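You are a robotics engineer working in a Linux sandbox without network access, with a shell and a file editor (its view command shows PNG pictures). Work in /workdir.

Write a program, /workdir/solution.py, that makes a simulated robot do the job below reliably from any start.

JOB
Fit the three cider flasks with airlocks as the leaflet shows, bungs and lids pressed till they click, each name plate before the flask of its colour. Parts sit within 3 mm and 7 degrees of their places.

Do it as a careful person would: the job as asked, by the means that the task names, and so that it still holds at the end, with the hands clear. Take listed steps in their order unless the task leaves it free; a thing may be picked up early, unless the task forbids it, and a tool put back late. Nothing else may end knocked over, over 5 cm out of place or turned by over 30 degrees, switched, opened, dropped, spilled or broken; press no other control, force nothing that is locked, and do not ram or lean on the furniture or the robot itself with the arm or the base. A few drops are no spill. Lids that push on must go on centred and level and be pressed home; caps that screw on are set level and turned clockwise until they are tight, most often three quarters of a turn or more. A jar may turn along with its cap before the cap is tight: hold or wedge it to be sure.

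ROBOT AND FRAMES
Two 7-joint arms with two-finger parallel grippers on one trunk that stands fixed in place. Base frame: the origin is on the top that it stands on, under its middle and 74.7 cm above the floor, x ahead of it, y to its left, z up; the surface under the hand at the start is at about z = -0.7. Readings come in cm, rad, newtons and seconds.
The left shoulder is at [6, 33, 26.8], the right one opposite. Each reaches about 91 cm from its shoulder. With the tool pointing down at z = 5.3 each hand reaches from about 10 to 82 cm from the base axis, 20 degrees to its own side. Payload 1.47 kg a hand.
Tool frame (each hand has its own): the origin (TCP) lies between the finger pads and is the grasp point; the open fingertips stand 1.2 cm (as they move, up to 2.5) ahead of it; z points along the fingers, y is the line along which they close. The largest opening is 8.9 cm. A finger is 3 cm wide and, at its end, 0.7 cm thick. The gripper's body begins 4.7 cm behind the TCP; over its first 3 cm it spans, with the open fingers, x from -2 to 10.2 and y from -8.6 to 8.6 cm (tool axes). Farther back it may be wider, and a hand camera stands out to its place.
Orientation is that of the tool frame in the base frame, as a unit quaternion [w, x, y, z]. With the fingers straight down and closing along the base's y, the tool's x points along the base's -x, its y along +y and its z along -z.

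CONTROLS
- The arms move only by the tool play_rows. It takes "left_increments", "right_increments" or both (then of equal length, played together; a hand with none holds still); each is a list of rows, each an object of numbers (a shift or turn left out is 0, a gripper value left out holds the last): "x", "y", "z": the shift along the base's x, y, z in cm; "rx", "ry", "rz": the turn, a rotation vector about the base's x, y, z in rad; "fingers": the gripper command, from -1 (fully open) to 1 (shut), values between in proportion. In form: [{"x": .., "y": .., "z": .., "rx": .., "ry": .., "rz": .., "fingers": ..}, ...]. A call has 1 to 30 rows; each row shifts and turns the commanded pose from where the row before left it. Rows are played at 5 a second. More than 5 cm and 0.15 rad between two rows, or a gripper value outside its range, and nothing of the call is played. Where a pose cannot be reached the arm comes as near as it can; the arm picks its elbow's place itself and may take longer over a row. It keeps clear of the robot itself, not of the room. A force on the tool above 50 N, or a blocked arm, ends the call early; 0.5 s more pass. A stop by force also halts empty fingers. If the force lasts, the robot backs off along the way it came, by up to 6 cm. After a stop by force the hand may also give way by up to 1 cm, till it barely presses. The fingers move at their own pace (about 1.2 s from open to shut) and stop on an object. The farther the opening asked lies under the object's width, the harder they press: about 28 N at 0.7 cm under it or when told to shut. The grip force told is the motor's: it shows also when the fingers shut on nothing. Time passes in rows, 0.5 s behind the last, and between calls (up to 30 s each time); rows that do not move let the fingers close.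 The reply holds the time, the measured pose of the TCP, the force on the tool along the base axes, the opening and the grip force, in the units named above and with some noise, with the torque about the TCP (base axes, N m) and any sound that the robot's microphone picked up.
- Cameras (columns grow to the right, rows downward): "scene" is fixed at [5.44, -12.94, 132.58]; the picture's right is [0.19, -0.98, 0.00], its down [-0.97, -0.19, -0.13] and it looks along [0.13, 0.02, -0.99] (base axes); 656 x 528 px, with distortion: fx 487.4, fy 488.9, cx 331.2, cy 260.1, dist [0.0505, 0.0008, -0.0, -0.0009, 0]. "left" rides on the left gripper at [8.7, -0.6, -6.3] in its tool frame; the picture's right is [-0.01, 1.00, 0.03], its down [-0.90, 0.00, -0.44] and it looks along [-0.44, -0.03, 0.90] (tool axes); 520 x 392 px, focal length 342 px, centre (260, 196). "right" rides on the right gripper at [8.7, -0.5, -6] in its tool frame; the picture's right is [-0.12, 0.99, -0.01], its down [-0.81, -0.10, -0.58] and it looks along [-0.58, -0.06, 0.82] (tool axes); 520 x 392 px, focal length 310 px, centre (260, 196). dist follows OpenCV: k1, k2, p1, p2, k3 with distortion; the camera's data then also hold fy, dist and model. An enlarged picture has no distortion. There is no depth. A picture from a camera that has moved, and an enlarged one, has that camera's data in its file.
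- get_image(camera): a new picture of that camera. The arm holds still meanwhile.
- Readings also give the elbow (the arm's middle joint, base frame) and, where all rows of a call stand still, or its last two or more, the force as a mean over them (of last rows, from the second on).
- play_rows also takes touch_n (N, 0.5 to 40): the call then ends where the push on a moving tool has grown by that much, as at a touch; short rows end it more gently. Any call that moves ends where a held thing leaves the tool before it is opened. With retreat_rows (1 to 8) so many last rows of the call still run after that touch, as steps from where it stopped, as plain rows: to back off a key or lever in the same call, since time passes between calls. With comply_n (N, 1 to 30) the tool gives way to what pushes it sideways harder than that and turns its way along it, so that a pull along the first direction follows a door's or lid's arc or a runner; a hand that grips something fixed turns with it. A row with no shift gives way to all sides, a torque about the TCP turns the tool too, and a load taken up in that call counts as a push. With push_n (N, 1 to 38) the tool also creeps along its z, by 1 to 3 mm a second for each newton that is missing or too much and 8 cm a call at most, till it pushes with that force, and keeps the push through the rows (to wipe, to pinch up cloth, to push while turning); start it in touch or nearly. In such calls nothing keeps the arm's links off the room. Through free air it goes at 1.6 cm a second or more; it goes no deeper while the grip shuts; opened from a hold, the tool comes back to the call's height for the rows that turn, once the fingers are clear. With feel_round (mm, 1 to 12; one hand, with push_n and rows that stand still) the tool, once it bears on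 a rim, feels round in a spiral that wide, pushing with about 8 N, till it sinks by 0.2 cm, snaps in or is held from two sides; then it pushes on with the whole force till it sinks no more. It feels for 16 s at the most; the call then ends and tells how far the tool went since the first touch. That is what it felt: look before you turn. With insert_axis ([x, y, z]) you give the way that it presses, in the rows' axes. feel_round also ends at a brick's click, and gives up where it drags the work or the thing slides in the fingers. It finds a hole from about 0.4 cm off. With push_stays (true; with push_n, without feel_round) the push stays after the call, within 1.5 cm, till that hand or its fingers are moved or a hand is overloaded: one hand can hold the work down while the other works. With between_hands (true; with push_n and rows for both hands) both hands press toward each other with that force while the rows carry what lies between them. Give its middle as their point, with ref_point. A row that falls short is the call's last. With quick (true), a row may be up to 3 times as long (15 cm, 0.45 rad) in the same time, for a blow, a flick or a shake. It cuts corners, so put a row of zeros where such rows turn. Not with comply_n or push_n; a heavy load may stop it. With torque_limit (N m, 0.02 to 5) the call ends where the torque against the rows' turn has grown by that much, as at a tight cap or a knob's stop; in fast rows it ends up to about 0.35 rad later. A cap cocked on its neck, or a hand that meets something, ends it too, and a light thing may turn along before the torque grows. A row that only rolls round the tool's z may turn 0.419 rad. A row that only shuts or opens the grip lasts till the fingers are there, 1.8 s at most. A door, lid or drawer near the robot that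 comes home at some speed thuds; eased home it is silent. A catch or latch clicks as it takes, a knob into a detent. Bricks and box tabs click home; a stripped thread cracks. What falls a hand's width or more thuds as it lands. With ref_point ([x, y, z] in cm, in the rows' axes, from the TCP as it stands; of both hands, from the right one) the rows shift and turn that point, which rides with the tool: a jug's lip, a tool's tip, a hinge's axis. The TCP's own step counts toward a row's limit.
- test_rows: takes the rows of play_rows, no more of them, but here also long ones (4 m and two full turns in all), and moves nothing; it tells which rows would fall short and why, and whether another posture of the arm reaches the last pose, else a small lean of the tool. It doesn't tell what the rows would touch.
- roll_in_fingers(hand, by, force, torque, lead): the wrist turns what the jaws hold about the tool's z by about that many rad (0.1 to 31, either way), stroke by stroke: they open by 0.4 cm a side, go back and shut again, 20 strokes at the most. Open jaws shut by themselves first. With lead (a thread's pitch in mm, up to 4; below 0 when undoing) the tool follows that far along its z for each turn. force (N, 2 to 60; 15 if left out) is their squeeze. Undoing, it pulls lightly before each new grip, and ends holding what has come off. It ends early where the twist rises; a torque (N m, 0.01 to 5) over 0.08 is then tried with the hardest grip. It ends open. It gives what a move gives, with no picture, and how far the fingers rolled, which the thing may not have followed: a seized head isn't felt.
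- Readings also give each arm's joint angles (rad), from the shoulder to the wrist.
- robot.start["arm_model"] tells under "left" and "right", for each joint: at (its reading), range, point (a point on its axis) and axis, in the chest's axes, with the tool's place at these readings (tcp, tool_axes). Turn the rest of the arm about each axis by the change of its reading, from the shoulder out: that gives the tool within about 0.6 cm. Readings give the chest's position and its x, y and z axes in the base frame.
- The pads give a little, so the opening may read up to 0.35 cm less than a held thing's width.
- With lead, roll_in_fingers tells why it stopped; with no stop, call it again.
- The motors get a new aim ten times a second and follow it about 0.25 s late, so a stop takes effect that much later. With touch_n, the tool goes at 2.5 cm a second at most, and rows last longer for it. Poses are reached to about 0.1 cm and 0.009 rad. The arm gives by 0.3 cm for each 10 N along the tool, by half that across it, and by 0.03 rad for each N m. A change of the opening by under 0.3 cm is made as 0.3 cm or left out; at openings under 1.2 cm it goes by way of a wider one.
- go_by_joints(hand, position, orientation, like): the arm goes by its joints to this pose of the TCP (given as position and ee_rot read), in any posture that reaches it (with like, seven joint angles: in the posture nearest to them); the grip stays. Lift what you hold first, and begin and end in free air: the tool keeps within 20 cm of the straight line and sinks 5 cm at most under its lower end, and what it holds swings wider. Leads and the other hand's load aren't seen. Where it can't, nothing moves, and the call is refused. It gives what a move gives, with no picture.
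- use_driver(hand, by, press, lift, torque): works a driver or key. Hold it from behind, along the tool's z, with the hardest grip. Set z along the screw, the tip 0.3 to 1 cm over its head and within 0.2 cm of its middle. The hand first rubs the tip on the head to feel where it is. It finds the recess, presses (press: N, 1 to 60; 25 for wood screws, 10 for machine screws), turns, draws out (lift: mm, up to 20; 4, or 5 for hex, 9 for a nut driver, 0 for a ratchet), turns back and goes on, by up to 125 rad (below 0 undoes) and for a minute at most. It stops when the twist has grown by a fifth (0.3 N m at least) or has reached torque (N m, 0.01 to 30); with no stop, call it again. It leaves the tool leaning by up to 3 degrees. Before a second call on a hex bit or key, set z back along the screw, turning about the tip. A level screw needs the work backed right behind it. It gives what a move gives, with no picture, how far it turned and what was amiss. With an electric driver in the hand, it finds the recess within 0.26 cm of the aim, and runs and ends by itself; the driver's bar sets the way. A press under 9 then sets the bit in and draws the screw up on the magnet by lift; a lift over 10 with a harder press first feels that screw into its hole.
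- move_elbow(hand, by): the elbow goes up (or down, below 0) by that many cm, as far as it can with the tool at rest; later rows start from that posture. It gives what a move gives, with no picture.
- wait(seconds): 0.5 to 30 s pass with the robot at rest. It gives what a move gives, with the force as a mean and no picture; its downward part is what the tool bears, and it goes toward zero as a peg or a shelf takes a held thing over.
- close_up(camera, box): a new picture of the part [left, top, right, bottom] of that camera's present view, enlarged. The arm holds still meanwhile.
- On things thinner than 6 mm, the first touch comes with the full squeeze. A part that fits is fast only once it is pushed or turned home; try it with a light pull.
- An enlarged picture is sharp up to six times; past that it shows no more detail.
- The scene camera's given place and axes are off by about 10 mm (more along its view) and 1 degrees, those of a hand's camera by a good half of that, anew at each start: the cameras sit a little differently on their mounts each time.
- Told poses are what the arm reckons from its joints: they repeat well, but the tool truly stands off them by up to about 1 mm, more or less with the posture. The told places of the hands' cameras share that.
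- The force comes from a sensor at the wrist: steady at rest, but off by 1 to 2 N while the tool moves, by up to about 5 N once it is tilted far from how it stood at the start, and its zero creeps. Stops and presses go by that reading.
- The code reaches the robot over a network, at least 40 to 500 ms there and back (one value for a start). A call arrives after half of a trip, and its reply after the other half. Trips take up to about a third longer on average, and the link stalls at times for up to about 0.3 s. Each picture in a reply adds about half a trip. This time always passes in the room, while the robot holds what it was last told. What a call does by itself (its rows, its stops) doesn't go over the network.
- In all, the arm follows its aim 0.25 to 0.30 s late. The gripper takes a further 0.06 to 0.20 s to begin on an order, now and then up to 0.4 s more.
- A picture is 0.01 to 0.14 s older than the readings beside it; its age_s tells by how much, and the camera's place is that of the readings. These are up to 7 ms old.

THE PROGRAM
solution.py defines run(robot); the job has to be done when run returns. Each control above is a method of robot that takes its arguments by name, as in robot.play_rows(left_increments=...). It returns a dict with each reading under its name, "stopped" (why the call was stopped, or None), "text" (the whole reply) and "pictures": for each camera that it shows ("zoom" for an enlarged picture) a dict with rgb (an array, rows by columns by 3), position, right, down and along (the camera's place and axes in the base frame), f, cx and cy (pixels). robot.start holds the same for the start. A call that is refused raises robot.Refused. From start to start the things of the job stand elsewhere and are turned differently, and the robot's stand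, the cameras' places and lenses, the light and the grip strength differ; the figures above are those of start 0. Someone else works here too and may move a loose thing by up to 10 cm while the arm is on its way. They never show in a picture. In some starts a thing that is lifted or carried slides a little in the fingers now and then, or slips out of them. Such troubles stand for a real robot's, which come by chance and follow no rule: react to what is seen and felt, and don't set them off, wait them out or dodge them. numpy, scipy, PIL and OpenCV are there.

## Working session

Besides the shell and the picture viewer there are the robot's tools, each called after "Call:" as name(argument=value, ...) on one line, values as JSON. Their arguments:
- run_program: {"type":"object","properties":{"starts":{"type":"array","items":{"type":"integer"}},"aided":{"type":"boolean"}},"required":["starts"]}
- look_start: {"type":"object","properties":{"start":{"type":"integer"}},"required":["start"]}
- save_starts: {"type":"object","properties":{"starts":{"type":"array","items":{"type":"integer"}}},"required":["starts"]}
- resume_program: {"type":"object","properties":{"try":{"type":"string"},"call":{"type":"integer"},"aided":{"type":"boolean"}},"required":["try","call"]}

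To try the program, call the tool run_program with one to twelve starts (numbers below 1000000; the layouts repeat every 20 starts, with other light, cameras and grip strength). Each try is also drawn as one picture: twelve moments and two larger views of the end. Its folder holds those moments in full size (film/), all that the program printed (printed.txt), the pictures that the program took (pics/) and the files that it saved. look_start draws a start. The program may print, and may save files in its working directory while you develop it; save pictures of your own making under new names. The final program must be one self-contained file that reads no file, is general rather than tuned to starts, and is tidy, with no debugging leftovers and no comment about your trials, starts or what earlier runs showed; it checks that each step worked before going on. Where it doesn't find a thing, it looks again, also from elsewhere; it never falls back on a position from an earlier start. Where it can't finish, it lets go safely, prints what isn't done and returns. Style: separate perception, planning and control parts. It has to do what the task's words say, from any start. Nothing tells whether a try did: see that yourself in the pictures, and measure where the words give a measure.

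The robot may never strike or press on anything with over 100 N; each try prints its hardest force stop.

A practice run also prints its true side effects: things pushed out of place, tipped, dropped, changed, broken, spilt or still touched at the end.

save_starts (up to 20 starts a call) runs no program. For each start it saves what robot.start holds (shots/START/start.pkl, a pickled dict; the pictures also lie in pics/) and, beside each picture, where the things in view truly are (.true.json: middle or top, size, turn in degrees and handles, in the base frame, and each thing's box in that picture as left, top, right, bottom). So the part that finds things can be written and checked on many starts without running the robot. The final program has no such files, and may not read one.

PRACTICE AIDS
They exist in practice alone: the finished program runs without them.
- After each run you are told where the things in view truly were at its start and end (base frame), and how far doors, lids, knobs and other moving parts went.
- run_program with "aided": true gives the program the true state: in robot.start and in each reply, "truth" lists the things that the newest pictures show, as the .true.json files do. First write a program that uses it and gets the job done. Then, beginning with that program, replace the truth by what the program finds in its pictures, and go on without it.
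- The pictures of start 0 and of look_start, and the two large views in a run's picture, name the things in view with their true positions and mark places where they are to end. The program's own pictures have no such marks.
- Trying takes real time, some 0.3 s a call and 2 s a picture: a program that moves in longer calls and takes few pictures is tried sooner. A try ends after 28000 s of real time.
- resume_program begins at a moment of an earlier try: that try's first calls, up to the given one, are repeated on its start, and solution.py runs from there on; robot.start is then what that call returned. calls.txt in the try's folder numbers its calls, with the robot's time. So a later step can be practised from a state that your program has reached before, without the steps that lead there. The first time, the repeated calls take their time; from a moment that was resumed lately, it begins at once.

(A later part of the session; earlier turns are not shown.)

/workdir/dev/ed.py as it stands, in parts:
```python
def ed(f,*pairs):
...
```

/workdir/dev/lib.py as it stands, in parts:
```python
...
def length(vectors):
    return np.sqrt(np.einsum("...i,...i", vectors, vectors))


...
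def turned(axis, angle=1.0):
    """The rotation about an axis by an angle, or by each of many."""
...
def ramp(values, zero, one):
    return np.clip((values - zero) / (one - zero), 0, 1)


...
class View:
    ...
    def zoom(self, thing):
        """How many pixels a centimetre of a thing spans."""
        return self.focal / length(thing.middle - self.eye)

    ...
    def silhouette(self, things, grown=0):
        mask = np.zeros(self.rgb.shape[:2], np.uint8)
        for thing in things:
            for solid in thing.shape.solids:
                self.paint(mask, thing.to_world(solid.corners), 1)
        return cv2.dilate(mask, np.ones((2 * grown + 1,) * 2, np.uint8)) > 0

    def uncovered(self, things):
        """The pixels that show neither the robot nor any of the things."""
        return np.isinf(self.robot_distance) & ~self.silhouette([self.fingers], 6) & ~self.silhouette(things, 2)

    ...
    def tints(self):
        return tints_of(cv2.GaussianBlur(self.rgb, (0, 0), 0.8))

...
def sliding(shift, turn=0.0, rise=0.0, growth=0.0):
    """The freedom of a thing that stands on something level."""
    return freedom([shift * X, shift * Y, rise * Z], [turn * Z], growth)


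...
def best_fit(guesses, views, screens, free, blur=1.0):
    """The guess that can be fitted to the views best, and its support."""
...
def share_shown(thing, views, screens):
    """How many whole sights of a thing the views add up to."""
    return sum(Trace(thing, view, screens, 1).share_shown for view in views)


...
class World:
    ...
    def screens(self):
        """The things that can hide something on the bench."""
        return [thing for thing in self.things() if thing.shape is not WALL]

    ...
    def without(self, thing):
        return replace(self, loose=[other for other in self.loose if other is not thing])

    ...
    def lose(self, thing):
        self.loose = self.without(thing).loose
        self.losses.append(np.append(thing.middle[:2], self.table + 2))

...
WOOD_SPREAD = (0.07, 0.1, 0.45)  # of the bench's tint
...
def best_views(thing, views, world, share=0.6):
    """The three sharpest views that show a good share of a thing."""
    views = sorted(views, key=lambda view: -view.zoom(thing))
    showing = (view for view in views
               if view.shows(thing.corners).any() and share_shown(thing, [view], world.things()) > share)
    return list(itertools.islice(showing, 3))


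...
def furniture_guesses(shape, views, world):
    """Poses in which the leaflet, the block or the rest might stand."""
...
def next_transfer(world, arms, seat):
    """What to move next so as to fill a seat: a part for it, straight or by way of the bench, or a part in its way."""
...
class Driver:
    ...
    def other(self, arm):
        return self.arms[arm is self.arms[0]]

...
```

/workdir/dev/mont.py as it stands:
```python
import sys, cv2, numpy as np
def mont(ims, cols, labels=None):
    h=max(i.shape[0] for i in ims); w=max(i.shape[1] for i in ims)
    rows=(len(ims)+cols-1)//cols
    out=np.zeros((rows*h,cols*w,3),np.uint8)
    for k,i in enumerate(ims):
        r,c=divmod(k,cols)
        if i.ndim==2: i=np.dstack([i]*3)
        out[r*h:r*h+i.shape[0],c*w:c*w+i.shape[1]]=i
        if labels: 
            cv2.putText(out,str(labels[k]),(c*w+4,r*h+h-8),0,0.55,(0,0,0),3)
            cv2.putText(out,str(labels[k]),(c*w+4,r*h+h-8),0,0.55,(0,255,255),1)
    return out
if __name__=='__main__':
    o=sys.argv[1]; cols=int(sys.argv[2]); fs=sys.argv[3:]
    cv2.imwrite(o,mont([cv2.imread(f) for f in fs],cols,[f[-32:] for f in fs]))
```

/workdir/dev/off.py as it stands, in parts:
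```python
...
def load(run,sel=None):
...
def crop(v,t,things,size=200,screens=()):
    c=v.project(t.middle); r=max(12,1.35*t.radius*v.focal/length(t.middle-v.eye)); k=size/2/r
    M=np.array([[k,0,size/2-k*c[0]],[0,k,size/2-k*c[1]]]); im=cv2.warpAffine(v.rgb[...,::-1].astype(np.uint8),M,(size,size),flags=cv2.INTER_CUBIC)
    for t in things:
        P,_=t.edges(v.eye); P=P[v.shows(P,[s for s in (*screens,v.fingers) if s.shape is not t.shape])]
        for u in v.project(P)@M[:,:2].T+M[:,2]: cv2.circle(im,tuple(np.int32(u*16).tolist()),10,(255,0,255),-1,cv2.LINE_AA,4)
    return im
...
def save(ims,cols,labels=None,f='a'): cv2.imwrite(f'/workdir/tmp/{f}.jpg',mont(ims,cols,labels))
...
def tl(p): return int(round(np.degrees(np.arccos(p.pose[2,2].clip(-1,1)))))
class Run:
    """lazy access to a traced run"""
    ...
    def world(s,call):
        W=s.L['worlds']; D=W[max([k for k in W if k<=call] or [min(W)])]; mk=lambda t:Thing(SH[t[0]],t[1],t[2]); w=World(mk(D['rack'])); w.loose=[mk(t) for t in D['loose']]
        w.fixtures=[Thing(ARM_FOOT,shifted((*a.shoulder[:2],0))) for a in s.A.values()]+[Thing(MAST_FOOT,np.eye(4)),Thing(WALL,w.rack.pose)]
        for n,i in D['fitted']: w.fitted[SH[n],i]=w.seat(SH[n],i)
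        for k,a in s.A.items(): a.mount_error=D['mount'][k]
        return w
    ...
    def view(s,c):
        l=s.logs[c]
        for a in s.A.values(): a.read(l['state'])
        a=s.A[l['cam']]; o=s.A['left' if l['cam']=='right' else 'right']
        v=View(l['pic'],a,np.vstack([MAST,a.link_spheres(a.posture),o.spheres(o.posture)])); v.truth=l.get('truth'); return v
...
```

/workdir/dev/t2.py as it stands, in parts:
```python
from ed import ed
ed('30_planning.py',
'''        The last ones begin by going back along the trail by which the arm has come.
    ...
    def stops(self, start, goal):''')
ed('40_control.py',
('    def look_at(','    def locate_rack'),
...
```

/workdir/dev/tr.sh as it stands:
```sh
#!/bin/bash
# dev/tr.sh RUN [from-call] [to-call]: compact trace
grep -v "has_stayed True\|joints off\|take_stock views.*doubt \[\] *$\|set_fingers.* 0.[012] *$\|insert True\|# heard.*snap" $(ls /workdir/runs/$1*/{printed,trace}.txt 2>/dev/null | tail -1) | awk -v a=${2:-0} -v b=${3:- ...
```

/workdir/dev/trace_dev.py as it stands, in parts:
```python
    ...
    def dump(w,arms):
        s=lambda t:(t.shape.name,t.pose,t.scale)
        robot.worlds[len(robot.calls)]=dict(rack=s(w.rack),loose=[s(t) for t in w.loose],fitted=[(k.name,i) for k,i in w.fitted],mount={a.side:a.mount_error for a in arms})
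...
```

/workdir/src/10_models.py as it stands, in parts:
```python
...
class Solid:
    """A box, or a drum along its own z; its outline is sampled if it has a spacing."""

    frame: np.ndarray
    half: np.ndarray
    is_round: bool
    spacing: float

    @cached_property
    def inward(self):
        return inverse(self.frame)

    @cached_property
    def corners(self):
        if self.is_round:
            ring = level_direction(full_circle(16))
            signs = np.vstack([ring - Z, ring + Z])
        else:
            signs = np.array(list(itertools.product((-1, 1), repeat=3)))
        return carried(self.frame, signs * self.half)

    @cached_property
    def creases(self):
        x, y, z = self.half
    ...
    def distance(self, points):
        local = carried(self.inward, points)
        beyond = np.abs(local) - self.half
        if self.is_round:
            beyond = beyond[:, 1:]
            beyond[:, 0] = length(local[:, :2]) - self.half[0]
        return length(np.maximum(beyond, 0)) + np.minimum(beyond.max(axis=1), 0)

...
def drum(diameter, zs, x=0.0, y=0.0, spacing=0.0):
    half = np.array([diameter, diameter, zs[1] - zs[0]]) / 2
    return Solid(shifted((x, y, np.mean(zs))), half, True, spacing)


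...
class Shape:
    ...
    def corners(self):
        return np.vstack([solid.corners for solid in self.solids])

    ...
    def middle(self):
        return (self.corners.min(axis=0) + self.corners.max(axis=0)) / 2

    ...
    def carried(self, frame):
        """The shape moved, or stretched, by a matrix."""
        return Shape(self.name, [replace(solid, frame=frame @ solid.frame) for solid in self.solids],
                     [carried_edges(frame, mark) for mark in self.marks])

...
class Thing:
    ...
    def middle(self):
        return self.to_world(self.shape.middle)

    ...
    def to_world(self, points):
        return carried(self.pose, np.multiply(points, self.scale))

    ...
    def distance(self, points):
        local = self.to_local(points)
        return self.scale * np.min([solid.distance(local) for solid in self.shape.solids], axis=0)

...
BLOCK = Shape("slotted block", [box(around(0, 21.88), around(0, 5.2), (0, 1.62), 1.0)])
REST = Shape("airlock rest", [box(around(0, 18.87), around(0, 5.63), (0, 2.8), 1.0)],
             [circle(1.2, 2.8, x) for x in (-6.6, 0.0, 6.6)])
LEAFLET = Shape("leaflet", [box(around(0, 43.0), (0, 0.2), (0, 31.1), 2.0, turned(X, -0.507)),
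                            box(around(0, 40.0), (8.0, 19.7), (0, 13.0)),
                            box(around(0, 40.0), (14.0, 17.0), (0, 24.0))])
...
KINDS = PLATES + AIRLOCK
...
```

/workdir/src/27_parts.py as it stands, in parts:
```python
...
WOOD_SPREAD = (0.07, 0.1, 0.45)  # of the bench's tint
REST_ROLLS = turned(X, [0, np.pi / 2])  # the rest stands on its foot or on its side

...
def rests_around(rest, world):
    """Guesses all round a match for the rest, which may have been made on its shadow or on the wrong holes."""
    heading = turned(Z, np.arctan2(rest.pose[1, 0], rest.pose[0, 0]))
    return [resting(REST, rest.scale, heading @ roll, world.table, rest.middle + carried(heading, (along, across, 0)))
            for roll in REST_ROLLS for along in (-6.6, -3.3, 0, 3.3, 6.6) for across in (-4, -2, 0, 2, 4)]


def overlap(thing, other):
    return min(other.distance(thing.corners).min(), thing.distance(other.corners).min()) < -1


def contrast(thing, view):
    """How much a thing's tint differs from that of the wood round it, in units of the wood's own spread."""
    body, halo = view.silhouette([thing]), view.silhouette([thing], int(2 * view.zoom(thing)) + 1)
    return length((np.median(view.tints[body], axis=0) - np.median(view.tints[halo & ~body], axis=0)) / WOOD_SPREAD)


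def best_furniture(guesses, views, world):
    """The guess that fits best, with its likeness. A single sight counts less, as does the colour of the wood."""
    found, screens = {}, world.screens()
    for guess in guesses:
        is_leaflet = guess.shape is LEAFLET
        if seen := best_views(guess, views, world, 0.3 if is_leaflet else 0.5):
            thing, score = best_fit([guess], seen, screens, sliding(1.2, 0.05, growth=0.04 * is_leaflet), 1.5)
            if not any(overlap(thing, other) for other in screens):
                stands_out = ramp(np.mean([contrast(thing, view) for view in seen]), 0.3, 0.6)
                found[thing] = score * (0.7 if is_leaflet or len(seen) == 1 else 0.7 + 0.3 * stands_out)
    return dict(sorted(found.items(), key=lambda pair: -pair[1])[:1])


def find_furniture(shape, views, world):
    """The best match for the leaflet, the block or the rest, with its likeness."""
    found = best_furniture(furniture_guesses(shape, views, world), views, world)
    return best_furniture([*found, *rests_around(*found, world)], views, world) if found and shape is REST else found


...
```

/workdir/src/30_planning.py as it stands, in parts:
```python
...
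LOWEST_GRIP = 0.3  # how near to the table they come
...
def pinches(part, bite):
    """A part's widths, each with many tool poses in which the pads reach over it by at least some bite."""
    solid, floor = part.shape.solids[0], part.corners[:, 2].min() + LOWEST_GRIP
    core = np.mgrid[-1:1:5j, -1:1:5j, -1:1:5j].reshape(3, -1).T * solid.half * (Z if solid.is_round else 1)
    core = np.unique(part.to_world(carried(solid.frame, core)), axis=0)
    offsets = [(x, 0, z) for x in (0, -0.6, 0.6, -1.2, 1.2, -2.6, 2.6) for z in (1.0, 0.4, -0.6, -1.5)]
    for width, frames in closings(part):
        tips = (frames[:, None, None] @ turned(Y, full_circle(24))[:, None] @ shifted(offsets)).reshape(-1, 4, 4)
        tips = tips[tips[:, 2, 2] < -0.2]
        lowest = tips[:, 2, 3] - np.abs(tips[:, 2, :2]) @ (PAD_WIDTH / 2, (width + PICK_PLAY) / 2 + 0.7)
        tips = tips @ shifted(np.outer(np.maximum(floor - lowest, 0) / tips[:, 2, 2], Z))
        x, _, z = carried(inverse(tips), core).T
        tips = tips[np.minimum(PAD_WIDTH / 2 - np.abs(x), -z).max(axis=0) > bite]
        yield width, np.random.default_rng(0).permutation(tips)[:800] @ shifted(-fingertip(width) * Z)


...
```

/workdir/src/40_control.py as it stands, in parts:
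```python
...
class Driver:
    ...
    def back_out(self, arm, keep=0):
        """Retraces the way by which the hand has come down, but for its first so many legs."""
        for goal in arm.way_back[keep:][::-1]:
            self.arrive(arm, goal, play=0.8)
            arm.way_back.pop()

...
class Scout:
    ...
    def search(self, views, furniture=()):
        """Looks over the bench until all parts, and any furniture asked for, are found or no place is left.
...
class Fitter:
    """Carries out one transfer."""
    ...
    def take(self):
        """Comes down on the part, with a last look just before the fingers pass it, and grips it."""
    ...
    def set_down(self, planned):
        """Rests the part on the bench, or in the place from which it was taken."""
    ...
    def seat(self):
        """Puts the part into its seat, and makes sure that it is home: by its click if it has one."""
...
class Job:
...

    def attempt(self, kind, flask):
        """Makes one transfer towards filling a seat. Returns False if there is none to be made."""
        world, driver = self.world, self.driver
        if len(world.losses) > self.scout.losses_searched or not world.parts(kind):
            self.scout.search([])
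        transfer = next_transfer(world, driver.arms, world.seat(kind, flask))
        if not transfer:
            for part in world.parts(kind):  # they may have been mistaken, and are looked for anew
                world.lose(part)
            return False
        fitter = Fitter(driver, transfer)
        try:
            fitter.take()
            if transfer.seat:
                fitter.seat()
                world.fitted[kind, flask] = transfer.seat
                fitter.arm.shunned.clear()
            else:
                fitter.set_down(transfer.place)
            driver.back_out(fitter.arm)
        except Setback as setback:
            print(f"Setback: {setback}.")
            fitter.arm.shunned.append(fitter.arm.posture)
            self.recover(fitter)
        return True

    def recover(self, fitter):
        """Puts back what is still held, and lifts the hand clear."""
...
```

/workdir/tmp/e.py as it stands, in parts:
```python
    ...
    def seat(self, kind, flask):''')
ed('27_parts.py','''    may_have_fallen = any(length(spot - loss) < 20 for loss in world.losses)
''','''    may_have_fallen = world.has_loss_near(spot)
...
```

```bash
cd /workdir/dev; cat > e1.py <<'E'
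from ed import ed
ed('10_models.py','''    @cached_property
    def creases(self):''','''    @cached_property
    def core(self):
        """Points all through a box, or along the axis of a drum."""
        grid = np.mgrid[-1:1:5j, -1:1:5j, -1:1:5j].reshape(3, -1).T * (Z if self.is_round else 1)
        return carried(self.frame, np.unique(grid, axis=0) * self.half)

    @cached_property
    def creases(self):''')
ed('30_planning.py','''    solid, floor = part.shape.solids[0], part.corners[:, 2].min() + LOWEST_GRIP
    core = np.mgrid[-1:1:5j, -1:1:5j, -1:1:5j].reshape(3, -1).T * solid.half * (Z if solid.is_round else 1)
    core = np.unique(part.to_world(carried(solid.frame, core)), axis=0)
''','''    core, floor = part.to_world(part.shape.solids[0].core), part.corners[:, 2].min() + LOWEST_GRIP
''')
ed('27_parts.py','''def overlap(thing, other):
    return min(other.distance(thing.corners).min(), thing.distance(other.corners).min()) < -1
''','''def overlap(thing, other):
    """Whether a corner of one thing lies deep in the other, or a good share of the first one does."""
    deepest = min(other.distance(thing.corners).min(), thing.distance(other.corners).min())
    return deepest < -1 or np.mean(other.distance(thing.to_world(thing.shape.solids[0].core)) < 0.1) > 0.15
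''','''                stands_out = ramp(np.mean([contrast(thing, view) for view in seen]), 0.3, 0.6)
                found[thing] = score * (0.7 if is_leaflet or len(seen) == 1 else 0.7 + 0.3 * stands_out)
''','''                stands_out = np.mean([contrast(thing, view) for view in seen])
                wooden = 0.7 + 0.3 * ramp(stands_out, 0.3, 0.6) * (len(seen) > 1)
                found[thing] = score * (0.7 * ramp(stands_out, 0.5, 1.5) if is_leaflet else wooden)
''')
E
python e1.py; cd ..; python dev/build.py; cd dev; cat par.sh; cat > furn_test.py <<'E'
from off import *
truth,res=pickle.load(open('/workdir/data/furn.pkl','rb'))
truth[14,'airlock rest']={'centre':np.array([36,4.5,0])}
import os
sel=os.environ.get('SEL')
items=[x for x in res.items() if not sel or any(s in x[0] for s in sel.split())]
for d,(n,c0,ts) in items[int(sys.argv[1])::2]:
    R=Run(d); w=R.world(c0); cs=[c for c in sorted(R.logs) if c<c0]; V=[R.view(c) for c in cs]
    parts=w.parts(*KINDS); w.loose=[]; out=[]; t0=time.time()
    for sh in (LEAFLET,BLOCK,REST):
        f=find_furniture(sh,V,w); t=truth[n%20,sh.name]
        for th,s in f.items():
            e=length(th.middle[:2]-t['centre'][:2]); out.append('%s %.2f e%.1f%s'%(sh.name[:4],s,e,' !!!'*bool(e>2))); w.loose.append(th)
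        if not f: out.append(sh.name[:4]+' none !!!')
        if sh is LEAFLET: w.loose+=parts
    print(d,len(V),*out,'%.0fs'%(time.time()-t0),flush=True)
E
export OMP_NUM_THREADS=1 OPENBLAS_NUM_THREADS=1; (timeout 560 python furn_test.py 0 > ../tmp/f0.txt & timeout 560 python furn_test.py 1 > ../tmp/f1.txt; wait); sort ../tmp/f0.txt ../tmp/f1.txt | awk '{print}' | sed 's/_start/_/' 
```

```text
2528 lines
#!/bin/bash
# dev/par.sh script : runs the script on layouts 0-9 and 10-19 in parallel
export OMP_NUM_THREADS=1 OPENBLAS_NUM_THREADS=1
timeout 560 python "$@" 0 1 2 3 4 5 6 7 8 9 > /workdir/tmp/p1.txt 2>&1 &
timeout 560 python "$@" 10 11 12 13 14 15 16 17 18 19 > /workdir/tmp/p2.txt 2>&1; wait; cat /workdir/tmp/p1.txt /workdir/tmp/p2.txt
022_102 11 leaf 0.48 e0.0 slot 0.46 e0.1 airl 0.52 e0.1 8s
023_103 10 leaf 0.51 e0.1 slot 0.55 e0.1 airl 0.50 e0.2 8s
023_115 10 leaf 0.53 e0.1 slot 0.56 e0.1 airl 0.50 e0.1 9s
024_101 12 leaf 0.49 e0.1 slot 0.49 e0.1 airl 0.52 e0.1 8s
024_110 14 leaf 0.47 e0.1 slot 0.50 e0.0 airl 0.40 e0.1 9s
024_112 11 leaf 0.49 e0.1 slot 0.60 e0.1 airl 0.55 e0.1 9s
025_104 11 leaf 0.49 e0.2 slot 0.52 e0.0 airl 0.52 e0.2 9s
025_106 10 leaf 0.48 e0.1 slot 0.50 e0.3 airl 0.62 e0.1 8s
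025_107 10 leaf 0.54 e0.2 slot 0.52 e0.1 airl 0.47 e0.1 8s
026_106 1 leaf 0.46 e0.4 slot none !!! airl 0.29 e3.3 !!! 3s
027_107 1 leaf 0.45 e0.2 slot none !!! airl 0.32 e0.1 3s
028_108 11 leaf 0.52 e0.2 slot 0.49 e0.1 airl 0.50 e0.3 8s
028_109 11 leaf 0.53 e0.0 slot 0.50 e1.5 airl 0.64 e0.1 8s
028_111 19 leaf 0.48 e0.1 slot 0.60 e0.1 airl 0.49 e0.2 9s
028_113 11 leaf 0.53 e0.1 slot 0.46 e0.2 airl 0.52 e0.2 8s
033_114 14 leaf 0.55 e0.1 slot 0.53 e0.1 airl 0.45 e0.5 9s
033_117 10 leaf 0.51 e0.2 slot 0.59 e0.2 airl 0.54 e0.2 8s
033_118 12 leaf 0.52 e0.2 slot 0.49 e0.2 airl 0.47 e0.2 9s
033_119 11 leaf 0.47 e0.1 slot 0.57 e0.2 airl 0.49 e0.1 9s
039_120 11 leaf 0.50 e0.1 slot 0.52 e0.1 airl 0.50 e0.0 9s
039_122 11 leaf 0.49 e0.0 slot 0.39 e0.1 airl 0.47 e0.8 8s
039_128 11 leaf 0.47 e0.5 slot 0.47 e0.2 airl 0.49 e0.2 9s
041_125 11 leaf 0.54 e0.2 slot 0.49 e0.3 airl 0.48 e0.1 9s
042_121 16 leaf 0.48 e0.1 slot 0.47 e0.1 airl 0.39 e0.1 8s
042_129 15 leaf 0.51 e0.1 slot 0.48 e1.4 airl 0.48 e0.2 9s
042_132 24 leaf 0.38 e1.4 slot 0.54 e0.1 airl 0.53 e0.1 9s
042_136 12 leaf 0.52 e0.2 slot 0.54 e0.1 airl 0.46 e0.1 9s
043_123 11 leaf 0.51 e0.2 slot 0.43 e0.2 airl 0.49 e0.1 8s
043_124 11 leaf 0.47 e0.3 slot 0.47 e0.1 airl 0.48 e0.1 9s
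043_126 11 leaf 0.52 e0.0 slot 0.50 e0.1 airl 0.55 e0.2 8s
043_127 10 leaf 0.49 e0.2 slot 0.53 e0.1 airl 0.45 e0.1 8s
044_130 14 leaf 0.50 e0.2 slot 0.59 e0.1 airl 0.49 e0.1 8s
044_131 13 leaf 0.51 e0.3 slot 0.54 e0.2 airl 0.51 e0.1 9s
044_133 11 leaf 0.52 e0.1 slot 0.48 e0.1 airl 0.56 e0.1 8s
044_134 10 leaf 0.47 e0.1 slot 0.51 e0.3 airl 0.49 e0.8 7s
045_130 12 leaf 0.51 e0.2 slot 0.59 e0.1 airl 0.45 e0.2 8s
045_131 11 leaf 0.53 e0.1 slot 0.55 e0.1 airl 0.50 e8.9 !!! 8s
045_135 10 leaf 0.52 e0.1 slot 0.63 e0.1 airl 0.49 e0.0 7s
045_137 10 leaf 0.52 e0.1 slot 0.57 e0.1 airl 0.52 e0.1 8s
045_138 11 leaf 0.48 e0.0 slot 0.56 e0.1 airl 0.46 e0.1 8s
045_139 11 leaf 0.51 e0.2 slot 0.51 e0.2 airl 0.46 e0.0 8s
046_81 10 leaf 0.45 e1.1 slot 0.49 e0.2 airl 0.54 e0.2 8s
046_92 11 leaf 0.50 e0.1 slot 0.53 e0.1 airl 0.45 e0.1 8s
046_96 12 leaf 0.52 e0.5 slot 0.51 e0.1 airl 0.50 e0.1 7s
046_97 11 leaf 0.52 e0.1 slot 0.53 e0.1 airl 0.52 e3.5 !!! 8s
048_25 11 leaf 0.54 e0.2 slot 0.48 e0.1 airl 0.49 e0.2 8s
048_45 10 leaf 0.53 e0.1 slot 0.54 e0.1 airl 0.50 e0.1 9s
048_85 11 leaf 0.54 e0.1 slot 0.43 e0.3 airl 0.50 e0.1 8s
051_201 10 leaf 0.05 e61.9 !!! slot 0.50 e0.1 airl 0.48 e0.1 8s
051_202 10 leaf 0.53 e0.2 slot 0.47 e0.1 airl 0.56 e0.8 8s
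051_203 10 leaf 0.51 e0.2 slot 0.57 e0.1 airl 0.47 e0.2 8s
051_210 11 leaf 0.51 e0.7 slot 0.52 e0.1 airl 0.53 e2.6 !!! 8s
051_211 12 leaf 0.51 e0.2 slot 0.57 e0.1 airl 0.54 e0.0 8s
051_212 11 leaf 0.53 e0.1 slot 0.51 e0.0 airl 0.46 e0.1 8s
051_213 10 leaf 0.48 e0.1 slot 0.49 e0.1 airl 0.50 e0.1 8s
051_214 10 leaf 0.53 e0.1 slot 0.48 e0.2 airl 0.43 e2.3 !!! 8s
051_215 10 leaf 0.50 e0.0 slot 0.56 e0.2 airl 0.46 e0.1 8s
051_217 19 leaf 0.49 e0.0 slot 0.49 e0.0 airl 0.53 e0.1 9s
051_218 11 leaf 0.48 e0.1 slot 0.46 e0.1 airl 0.53 e0.1 8s
051_219 11 leaf 0.54 e0.0 slot 0.53 e0.1 airl 0.45 e8.8 !!! 9s
```

```bash
cd /workdir/dev; cat > e1.py <<'E'
from ed import ed
ed('27_parts.py','''    return best_furniture([*found, *rests_around(*found, world)], views, world) if found and shape is REST else found
''','''    for _ in range(2 if found and shape is REST else 0):
        found = best_furniture([*found, *rests_around(*found, world)], views, world) or found
    return found
''')
E
python e1.py; cd ..; python dev/build.py; cd dev
export SEL="045_start131 046_start97 051_start210 051_start214 051_start219 039_start122 051_start202 044_start134" OMP_NUM_THREADS=1 OPENBLAS_NUM_THREADS=1; (timeout 560 python furn_test.py 0 > ../tmp/f0.txt & timeout 560 python furn_test.py 1 > ../tmp/f1.txt; wait); sort ../tmp/f0.txt ../tmp/f1.txt | sed 's/_start/_/' 
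```

```text
2530 lines
039_122 11 leaf 0.49 e0.0 slot 0.39 e0.1 airl 0.47 e0.8 13s
044_134 10 leaf 0.47 e0.1 slot 0.51 e0.3 airl 0.50 e0.9 12s
045_131 11 leaf 0.53 e0.1 slot 0.55 e0.1 airl 0.51 e8.9 !!! 12s
046_97 11 leaf 0.52 e0.1 slot 0.53 e0.1 airl 0.51 e3.5 !!! 12s
051_202 10 leaf 0.53 e0.2 slot 0.47 e0.1 airl 0.52 e0.3 12s
051_210 11 leaf 0.51 e0.7 slot 0.52 e0.1 airl 0.64 e0.2 13s
051_214 10 leaf 0.53 e0.1 slot 0.48 e0.2 airl 0.41 e2.2 !!! 13s
051_219 11 leaf 0.54 e0.0 slot 0.53 e0.1 airl 0.45 e8.6 !!! 13s
```

```bash
cd /workdir/dev; cat > t7.py <<'E'
from off import *
truth,res=pickle.load(open('/workdir/data/furn.pkl','rb'))
ims=[]
for d in '045_start131 046_start97 051_start219 051_start214'.split():
    n,c0,ts=res[d]
    R=Run(d); w=R.world(c0); cs=[c for c in sorted(R.logs) if c<c0]; V=[R.view(c) for c in cs]
    old=w.parts(REST)[0]; w=w.without(old)
    (t,s),=find_furniture(REST,V,w).items()
    print(d,t.middle,tl(t),round(s,2),'online',old.middle,tl(old),[(x.middle,round(y,2)) for x,y in best_furniture([old],V,w).items()],[cs[V.index(v)] for v in best_views(t,V,w,.5)],[cs[V.index(v)] for v in best_views(old,V,w,.5)])
    for th in (t,old):
        sv=best_views(th,V,w,.5); ims+=[crop(v,th,[th],260,w.screens()) for v in sv]+[np.zeros((260,260,3),np.uint8)]*(3-len(sv))
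save(ims,6)
E
python t7.py
```

```text
045_start131 [65.32 -5.97  2.86] 90 0.51 online [71.97  0.03  1.45] 0 [(array([71.81, -0.03,  1.45]), np.float64(0.46))] [13] [24, 28, 13]
046_start97 [27.37  9.14  1.94] 90 0.51 online [26.97 12.73  1.96] 90 [(array([26.95, 12.64,  1.96]), np.float64(0.48))] [22, 12, 24] [20, 18, 2]
051_start219 [36.65 -4.53  2.06] 90 0.45 online [31.43  2.44  0.63] 0 [(array([31.4 ,  2.11,  0.63]), np.float64(0.43))] [19, 29, 6] [29, 19, 16]
051_start214 [36.41  2.33  2.31] 90 0.41 online [ 48.29 -60.7    2.34] 90 [] [7, 2, 4] [4]
```

View /workdir/tmp/a.jpg

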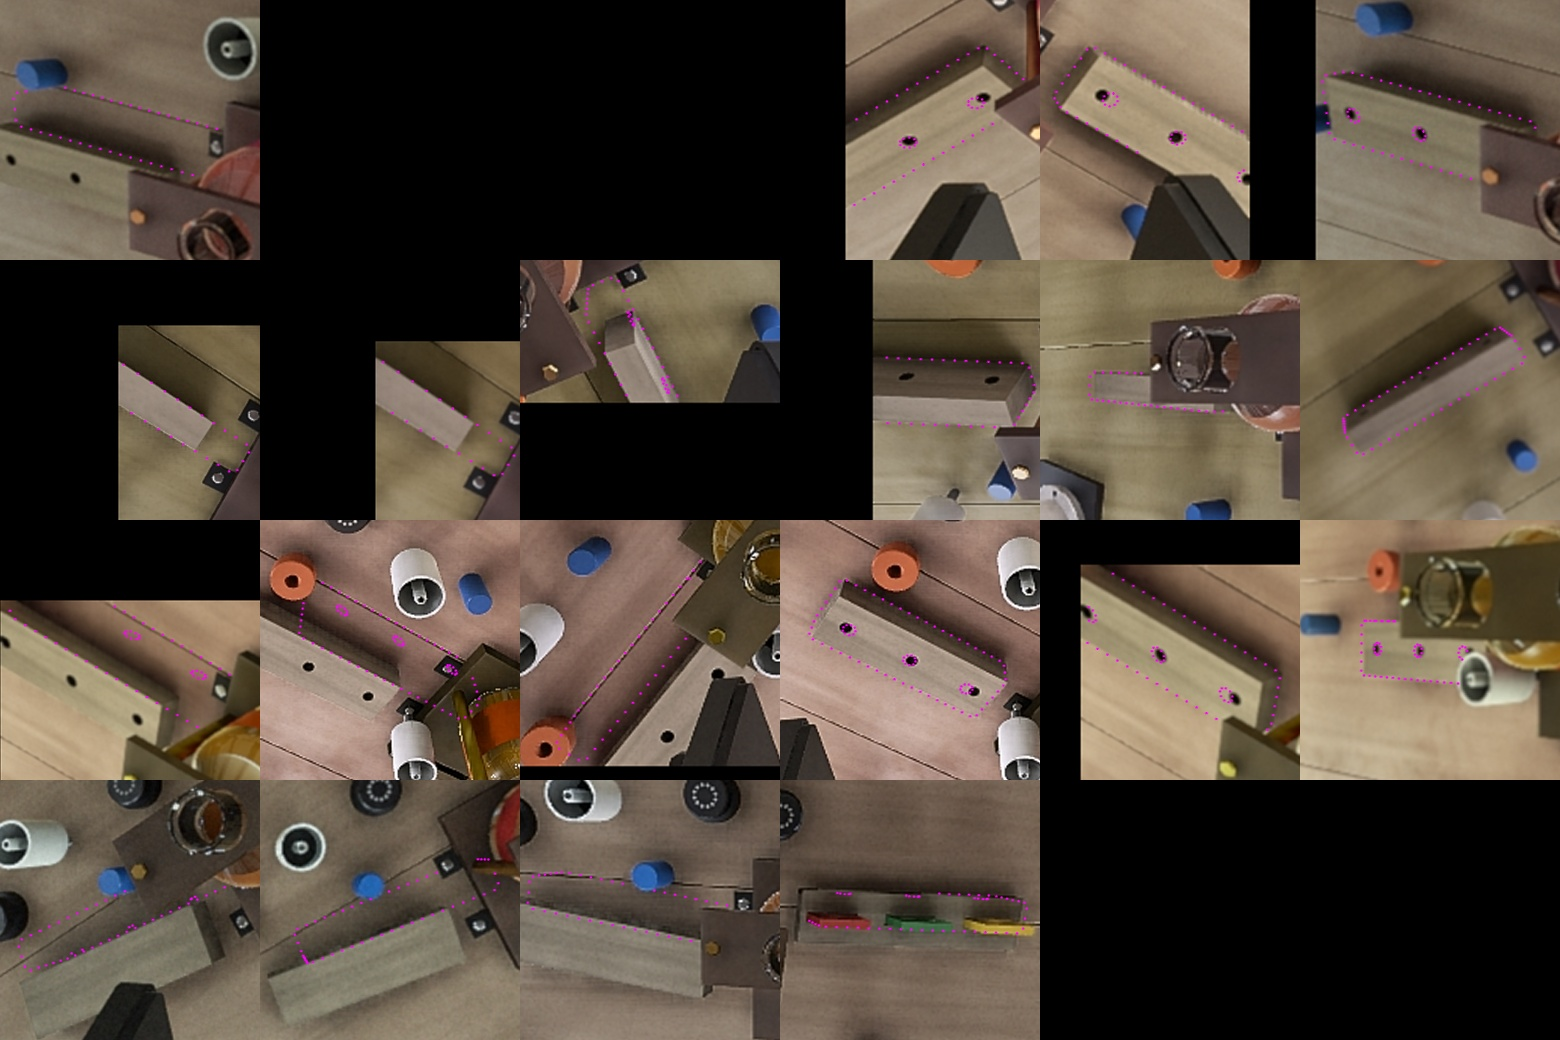

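```bash
cd /workdir/dev; cat > rest_cands.py <<'E'
# collects fitted candidates for the rest with several measures, to try scorings quickly
from off import *
truth,res=pickle.load(open('/workdir/data/furn.pkl','rb'))
lib.REST_ROLLS=turned(X,[0,np.pi/2,np.pi])
out={}
for d,(n,c0,ts) in list(res.items())[int(sys.argv[1])::2]:
    if d[:3] in('026','027'): continue
    R=Run(d); w=R.world(c0); cs=[c for c in sorted(R.logs) if c<c0][:10]; V=[R.view(c) for c in cs]
    old=w.parts(REST)[0]; w=w.without(old); S=w.screens(); C=[]
    def add(gs):
        for g in gs:
            if seen:=best_views(g,V,w,.5):
                t,s=best_fit([g],seen,S,sliding(1.2,.05),1.5)
                if any(overlap(t,o) for o in S): continue
                m=[]
                for v in seen:
                    free=v.uncovered(S); body,halo=v.silhouette([t]),v.silhouette([t],int(2*v.zoom(t))+1)
                    b,h=v.tints[body&free],v.tints[halo&~body&free]
                    if len(b)<5 or len(h)<5: m.append(np.zeros((2,3))); continue
                    wood=np.median(h,axis=0); cl=lambda x:np.clip((x-wood)/WOOD_SPREAD,-2,2).mean(axis=0)
                    m.append([(np.median(b,axis=0)-wood)/WOOD_SPREAD,cl(b)-cl(h)])
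                C.append(dict(t=t,s=s,old=np.mean([contrast(t,v) for v in seen]),m=np.array(m),n=len(seen),sh=share_shown(t,seen,S)))
    add(furniture_guesses(REST,V,w))
    if C: add(rests_around(max(C,key=lambda c:c['s']*(.7+.3*ramp(c['old'],.3,.6)*(c['n']>1)))['t'],w))
    for c in C: t=c.pop('t'); c['mid']=t.middle; c['tilt']=tl(t)
    out[d]=(n,C); pickle.dump(out,open(f'/workdir/data/restc{sys.argv[1]}.pkl','wb'))
E
export OMP_NUM_THREADS=1 OPENBLAS_NUM_THREADS=1; time (timeout 570 python rest_cands.py 0 & timeout 570 python rest_cands.py 1; wait)
```

```text
real	5m25.690s
user	10m43.765s
sys	0m1.289s
```

```bash
cd /workdir/dev; cat > t7.py <<'E'
from off import *
truth,res=pickle.load(open('/workdir/data/furn.pkl','rb')); truth[14,'airlock rest']={'centre':np.array([36,4.5,0])}
D={**pickle.load(open('/workdir/data/restc0.pkl','rb')),**pickle.load(open('/workdir/data/restc1.pkl','rb'))}
hue=lambda c,k:length(c['m'][:,k,:2].mean(axis=0))
F={'old':lambda c:c['s']*(.7+.3*ramp(c['old'],.3,.6)*(c['n']>1)),
 'med':lambda c:c['s']*(.7+.3*ramp(hue(c,0),.3,.8)*(c['n']>1)),
 'med2':lambda c:c['s']*(.6+.4*ramp(hue(c,0),.2,1.0)*(c['n']>1)),
 'mean':lambda c:c['s']*(.6+.4*ramp(hue(c,1),.1,.8)*(c['n']>1)),
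 'meanmono':lambda c:c['s']*(.4+.9*hue(c,1)/(hue(c,1)+.5))*(1 if c['n']>1 else .7),
 'meanmono_sh':lambda c:c['s']*(.4+.9*hue(c,1)/(hue(c,1)+.5))*c['sh']/(c['sh']+.5)*1.2,
 'old_sh':lambda c:c['s']*(.7+.3*ramp(c['old'],.3,.6))*c['sh']/(c['sh']+.5)*1.2,
 'med_sh':lambda c:c['s']*(.6+.4*ramp(hue(c,0),.2,.9))*c['sh']/(c['sh']+.5)*1.2,
}
for flip in (0,1):
  for k,f in F.items():
    bad=[];low=0;fs=[];ts=[]
    for d,(n,C) in sorted(D.items()):
        C=[c for c in C if flip or c['tilt']<170]
        e=[length(c['mid'][:2]-truth[n%20,'airlock rest']['centre'][:2]) for c in C]; s=[f(c) for c in C]; i=np.argmax(s)
        if s[i]<=.38: low+=1
        elif e[i]>1.5: bad.append('%s:%.0f'%(d[9:],e[i]))
        fs.append(max([0]+[a for a,b in zip(s,e) if b>12])); ts+=[max(x)] if (x:=[a for a,b in zip(s,e) if b<1.5]) else []
    print(flip,k,'low',low,'far false',np.percentile(fs,[50,90,100]),'true',len(ts),np.percentile(ts,[0,10,50]),*bad)
E
python t7.py
```

```text
0 old low 0 far false [0.19 0.29 0.44] true 58 [0.4  0.45 0.5 ] 130:8 131:9 97:3 210:3 217:4
0 med low 2 far false [0.17 0.27 0.44] true 58 [0.34 0.44 0.5 ] 121:6 130:8 97:3 210:3 217:4
0 med2 low 4 far false [0.14 0.24 0.44] true 58 [0.31 0.43 0.49] 121:6 130:8 97:3 210:3 217:4
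0 mean low 2 far false [0.16 0.25 0.44] true 58 [0.3  0.44 0.49] 121:6 130:8 131:9 97:3 210:3 217:4
0 meanmono low 2 far false [0.15 0.25 0.46] true 58 [0.31 0.43 0.53] 114:4 121:6 131:9 97:3 217:4
0 meanmono_sh low 3 far false [0.14 0.25 0.36] true 58 [0.31 0.42 0.52] 114:4 121:6 97:3 210:3 217:4
0 old_sh low 0 far false [0.19 0.29 0.37] true 58 [0.39 0.44 0.49] 210:3 217:4
0 med_sh low 2 far false [0.14 0.24 0.35] true 58 [0.32 0.42 0.48] 121:6 210:3 217:4
1 old low 0 far false [0.2  0.31 0.44] true 58 [0.4  0.47 0.52] 114:5 134:5 130:8 131:9 97:3 203:8 210:3 214:5 217:4
1 med low 1 far false [0.18 0.29 0.44] true 58 [0.34 0.45 0.52] 114:5 121:6 134:5 130:8 97:3 210:3 214:5 217:4
1 med2 low 2 far false [0.16 0.27 0.44] true 58 [0.31 0.44 0.51] 114:5 121:6 134:5 130:8 97:3 210:3 214:5 217:4
1 mean low 1 far false [0.17 0.26 0.44] true 58 [0.3  0.44 0.51] 114:5 121:6 134:5 130:8 131:9 97:3 210:3 214:5 217:4
1 meanmono low 1 far false [0.16 0.25 0.46] true 58 [0.31 0.43 0.55] 114:5 121:6 134:5 131:9 97:3 214:5 217:4
1 meanmono_sh low 2 far false [0.16 0.26 0.39] true 58 [0.31 0.42 0.53] 114:5 121:6 134:5 97:3 210:3 214:5 217:4
1 old_sh low 0 far false [0.2  0.3  0.39] true 58 [0.39 0.45 0.5 ] 114:5 134:5 210:3 214:5 217:4
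1 med_sh low 1 far false [0.15 0.26 0.39] true 58 [0.32 0.42 0.49] 114:5 121:6 134:5 210:3 214:5 217:4
```

```bash
cd /workdir/dev; cat > e1.py <<'E'
from ed import ed
ed('27_parts.py','''REST_ROLLS = turned(X, [0, np.pi / 2])  # the rest stands on its foot or on its side''',
'''REST_ROLLS = turned(X, [0, np.pi / 2, np.pi])  # the rest stands on its foot, its side or its top''',
'''A single sight counts less, as does the colour of the wood.''','''It counts less if little seen, or coloured like the bench.''',
'''                stands_out = np.mean([contrast(thing, view) for view in seen])
                wooden = 0.7 + 0.3 * ramp(stands_out, 0.3, 0.6) * (len(seen) > 1)
''','''                stands_out, sights = np.mean([contrast(thing, view) for view in seen]), share_shown(thing, seen, screens)
                wooden = (0.85 + 0.35 * ramp(stands_out, 0.3, 0.6)) * sights / (sights + 0.5)
''')
ed('40_control.py',('''    def attempt(self, kind, flask):''','''        fitter = Fitter(driver, transfer)
'''),'''    def plan(self, kind, flask):
        """The next transfer towards filling a seat, or None. Parts that can't be got at are looked at anew."""
        world = self.world
        for _ in range(2):
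            if len(world.losses) > self.scout.losses_searched or not world.parts(kind):
                self.scout.search([])
            transfer, parts = next_transfer(world, self.driver.arms, world.seat(kind, flask)), world.parts(kind)
            if transfer or not parts:
                return transfer
            for thing in world.parts(kind, REST):
                if any(thing.distance(part.corners).min() < 6 for part in parts):
                    world.lose(thing)
        return None

    def attempt(self, transfer, flask):
        world, driver = self.world, self.driver
        fitter = Fitter(driver, transfer)
''')
E
cat ed.py; python e1.py; grep -n "def plan" -A62 ../src/40_control.py
```

```text
def ed(f,*pairs):
    f='/workdir/src/'+f if '/' not in f else f; s=open(f).read()
    for a,b in zip(pairs[::2],pairs[1::2]):
        if isinstance(a,tuple):
            i=s.index(a[0]); j=s.index(a[1],i+1) if a[1] else len(s); s=s[:i]+b+s[j:]
        else:
            assert s.count(a)==1,(s.count(a),a); s=s.replace(a,b)
    open(f,'w').write(s)
529:    def plan(self, kind, flask):
530-        """The next transfer towards filling a seat, or None. Parts that can't be got at are looked at anew."""
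531-        world = self.world
532-        for _ in range(2):
533-            if len(world.losses) > self.scout.losses_searched or not world.parts(kind):
534-                self.scout.search([])
535-            transfer, parts = next_transfer(world, self.driver.arms, world.seat(kind, flask)), world.parts(kind)
536-            if transfer or not parts:
537-                return transfer
538-            for thing in world.parts(kind, REST):
539-                if any(thing.distance(part.corners).min() < 6 for part in parts):
540-                    world.lose(thing)
541-        return None
542-
543-    def attempt(self, transfer, flask):
544-        world, driver = self.world, self.driver
545-        fitter = Fitter(driver, transfer)
546-        fitter = Fitter(driver, transfer)
547-        try:
548-            fitter.take()
549-            if transfer.seat:
550-                fitter.seat()
551-                world.fitted[kind, flask] = transfer.seat
552-                fitter.arm.shunned.clear()
553-            else:
554-                fitter.set_down(transfer.place)
555-            driver.back_out(fitter.arm)
556-        except Setback as setback:
557-            print(f"Setback: {setback}.")
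558-            fitter.arm.shunned.append(fitter.arm.posture)
559-            self.recover(fitter)
560-        return True
561-
562-    def recover(self, fitter):
563-        """Puts back what is still held, and lifts the hand clear."""
564-        for _ in range(3):
565-            with suppress(Setback):
566-                if fitter.arm.load:
567-                    fitter.set_down(fitter.origin)
568-                self.driver.back_out(fitter.arm)
569-                return
570-        raise Setback(f"the {fitter.arm.side} hand can't be got clear")
571-
572-    def fill(self, kind, flask):
573-        for _ in range(ATTEMPTS):
574-            if (kind, flask) in self.world.fitted or not self.attempt(kind, flask):
575-                break
576-
577-    def work(self):
578-        """Goes round the flasks twice in each step, as a seat may be easier to fill once other parts are gone."""
579-        plates = self.scout.survey()
580-        for flask in 2 * FLASK_ORDER:
581-            self.fill(plates[flask], flask)
582-        for step, kind in enumerate(AIRLOCK):
583-            for flask in 2 * FLASK_ORDER:
584-                if step == 0 or (AIRLOCK[step - 1], flask) in self.world.fitted:
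585-                    self.fill(kind, flask)
586-
587-    def report(self):
588-        undone = []
589-        for flask, where in enumerate(("left", "middle", "right")):
590-            for name, kinds in [("name plate", PLATES)] + [(kind.name, [kind]) for kind in AIRLOCK]:
591-                if not any((kind, flask) in self.world.fitted for kind in kinds):
```

```bash
cd /workdir/dev; cat > e1.py <<'E'
from ed import ed
ed('40_control.py',('''    def plan(self, kind, flask):''','''    def recover(self, fitter):'''),'''    def plan(self, kind, flask):
        """The next transfer towards filling a seat, or None.

        Parts that can't be got at may have been mistaken, as may a rest next to them; they are looked for anew.
        """
        world = self.world
        for _ in range(2):
            if len(world.losses) > self.scout.losses_searched or not world.parts(kind):
                self.scout.search([])
            transfer, parts = next_transfer(world, self.driver.arms, world.seat(kind, flask)), world.parts(kind)
            if transfer or not parts:
                return transfer
            for thing in world.parts(kind, REST):
                if any(thing.distance(part.corners).min() < 6 for part in parts):
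                    world.lose(thing)
        return None

    def attempt(self, transfer, flask):
        fitter = Fitter(self.driver, transfer)
        try:
            fitter.take()
            if transfer.seat:
                fitter.seat()
                self.world.fitted[fitter.kind, flask] = transfer.seat
                fitter.arm.shunned.clear()
            else:
                fitter.set_down(transfer.place)
            self.driver.back_out(fitter.arm)
        except Setback as setback:
            print(f"Setback: {setback}.")
            fitter.arm.shunned.append(fitter.arm.posture)
            self.recover(fitter)

''','''            if (kind, flask) in self.world.fitted or not self.attempt(kind, flask):
                break
''','''            if (kind, flask) in self.world.fitted or not (transfer := self.plan(kind, flask)):
                break
            self.attempt(transfer, flask)
''')
E
python e1.py; cd ..; python dev/build.py; cat dev/x_dev.py; cd dev; ./tr.sh 051_start215 300 440 | cut -c1-160 | grep -v look_at | head -60
```

```text
2538 lines
_run = run
def run(robot):
    import sys; sys.path.insert(0,'/workdir/dev')
    from rec import Rec, watchdog
    import trace_dev
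    watchdog(2700); out=sys.stdout; sys.stdout=open('trace.txt','w')
    try:
        robot=Rec(robot); trace_dev.install(globals(),robot)
        try: _run(robot)
        finally: robot.save()
    finally:
        sys.stdout.close(); sys.stdout=out
        print(''.join(l for l in open('trace.txt') if l[0].isalpha()),end='')
 302 541 rack_offset [0.09 -0.12 0.05] 
 302 541 find_seated [0.01 -0.01 0.]/0 err[0.03 -0.06 0.1]/0 
 303 543 ==== right bell@[36.07 8.78 1.64]/0 w2.6 tilt 0->0 seat True 
 307 551 follow_up bell@[36.06 8.8 1.64]/0 err[0.06 0. 0.04]/0 s1.00 l0.56
 312 560 set_fingers 1.89 -> 2.59 21.5 
 319 568 find_held moved [0.02 0.09 -0.07] 0.1deg err[0.05 -0.09 0.07]/0 
 319 568 rack_offset [0.06 -0.01 0.] 
 327 578 centre [-0.01 -0. -0.04] 
 331 581 rack_offset [0.04 -0.02 0.] 
 331 581 find_seated [-0.08 0.05 0.]/0 err[-0.02 -0.1 0.09]/0 
 332 582 ==== right bell@[52.48 -8.98 1.64]/0 w2.6 tilt 0->0 seat True 
 336 588 follow_up bell@[52.55 -9. 1.64]/0 err[0.05 -0.1 0.04]/0 s1.00 l0.60
 341 597 set_fingers 1.89 -> 2.59 21.9 
 348 605 find_held moved [0.06 0.1 -0.08] 0.1deg err[0.19 -0.09 0.16]/0 
 348 605 rack_offset [0.06 0.03 0.] 
 362 620 centre [-0.03 -0.03 0.02] 
 366 623 rack_offset [0.05 0.02 0.] 
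 366 623 find_seated [-0.08 -0.09 0.]/0 err[0.02 -0.16 0.09]/0 
 367 625 ==== right bell@[40.59 -55.71 1.64]/0 w2.6 tilt 0->0 seat True 
 371 631 follow_up bell@[40.6 -55.78 1.64]/0 err[-0. -0.18 0.04]/0 s1.00 l0.63
 376 639 set_fingers 1.89 -> 2.56 21.9 
 383 648 find_held moved [0.02 0.11 -0.07] 0.1deg err[0.02 -0.1 0.12]/1 
 383 648 rack_offset [0.04 -0.12 0.] 
 399 664 centre [0.03 0.03 -0.05] 
 403 668 rack_offset [0.02 -0.14 0.] 
 403 668 find_seated [0.02 -0.04 0.]/0 err[-0.07 0.01 0.09]/0 
 404 669 ==== right lid@[43.44 -3.15 1.06]/0 w4.5 tilt 15->15 seat True 
 408 678 follow_up lid@[43.45 -3.05 1.06]/0 err[0.05 0.05 0.06]/0 s1.00 l0.60
 413 686 set_fingers 3.00 -> 4.32 27.8 
 420 696 find_held moved [0.01 0.14 0.02] 0.1deg err[0.12 0.01 0.02]/1 
 420 696 rack_offset [0.06 0.08 0.] 
 432 708 centre [-0.01 0. 0.04] 
 437 717 sink 40 -> -0.11 c4 
 437 717 press_home None c4 
```

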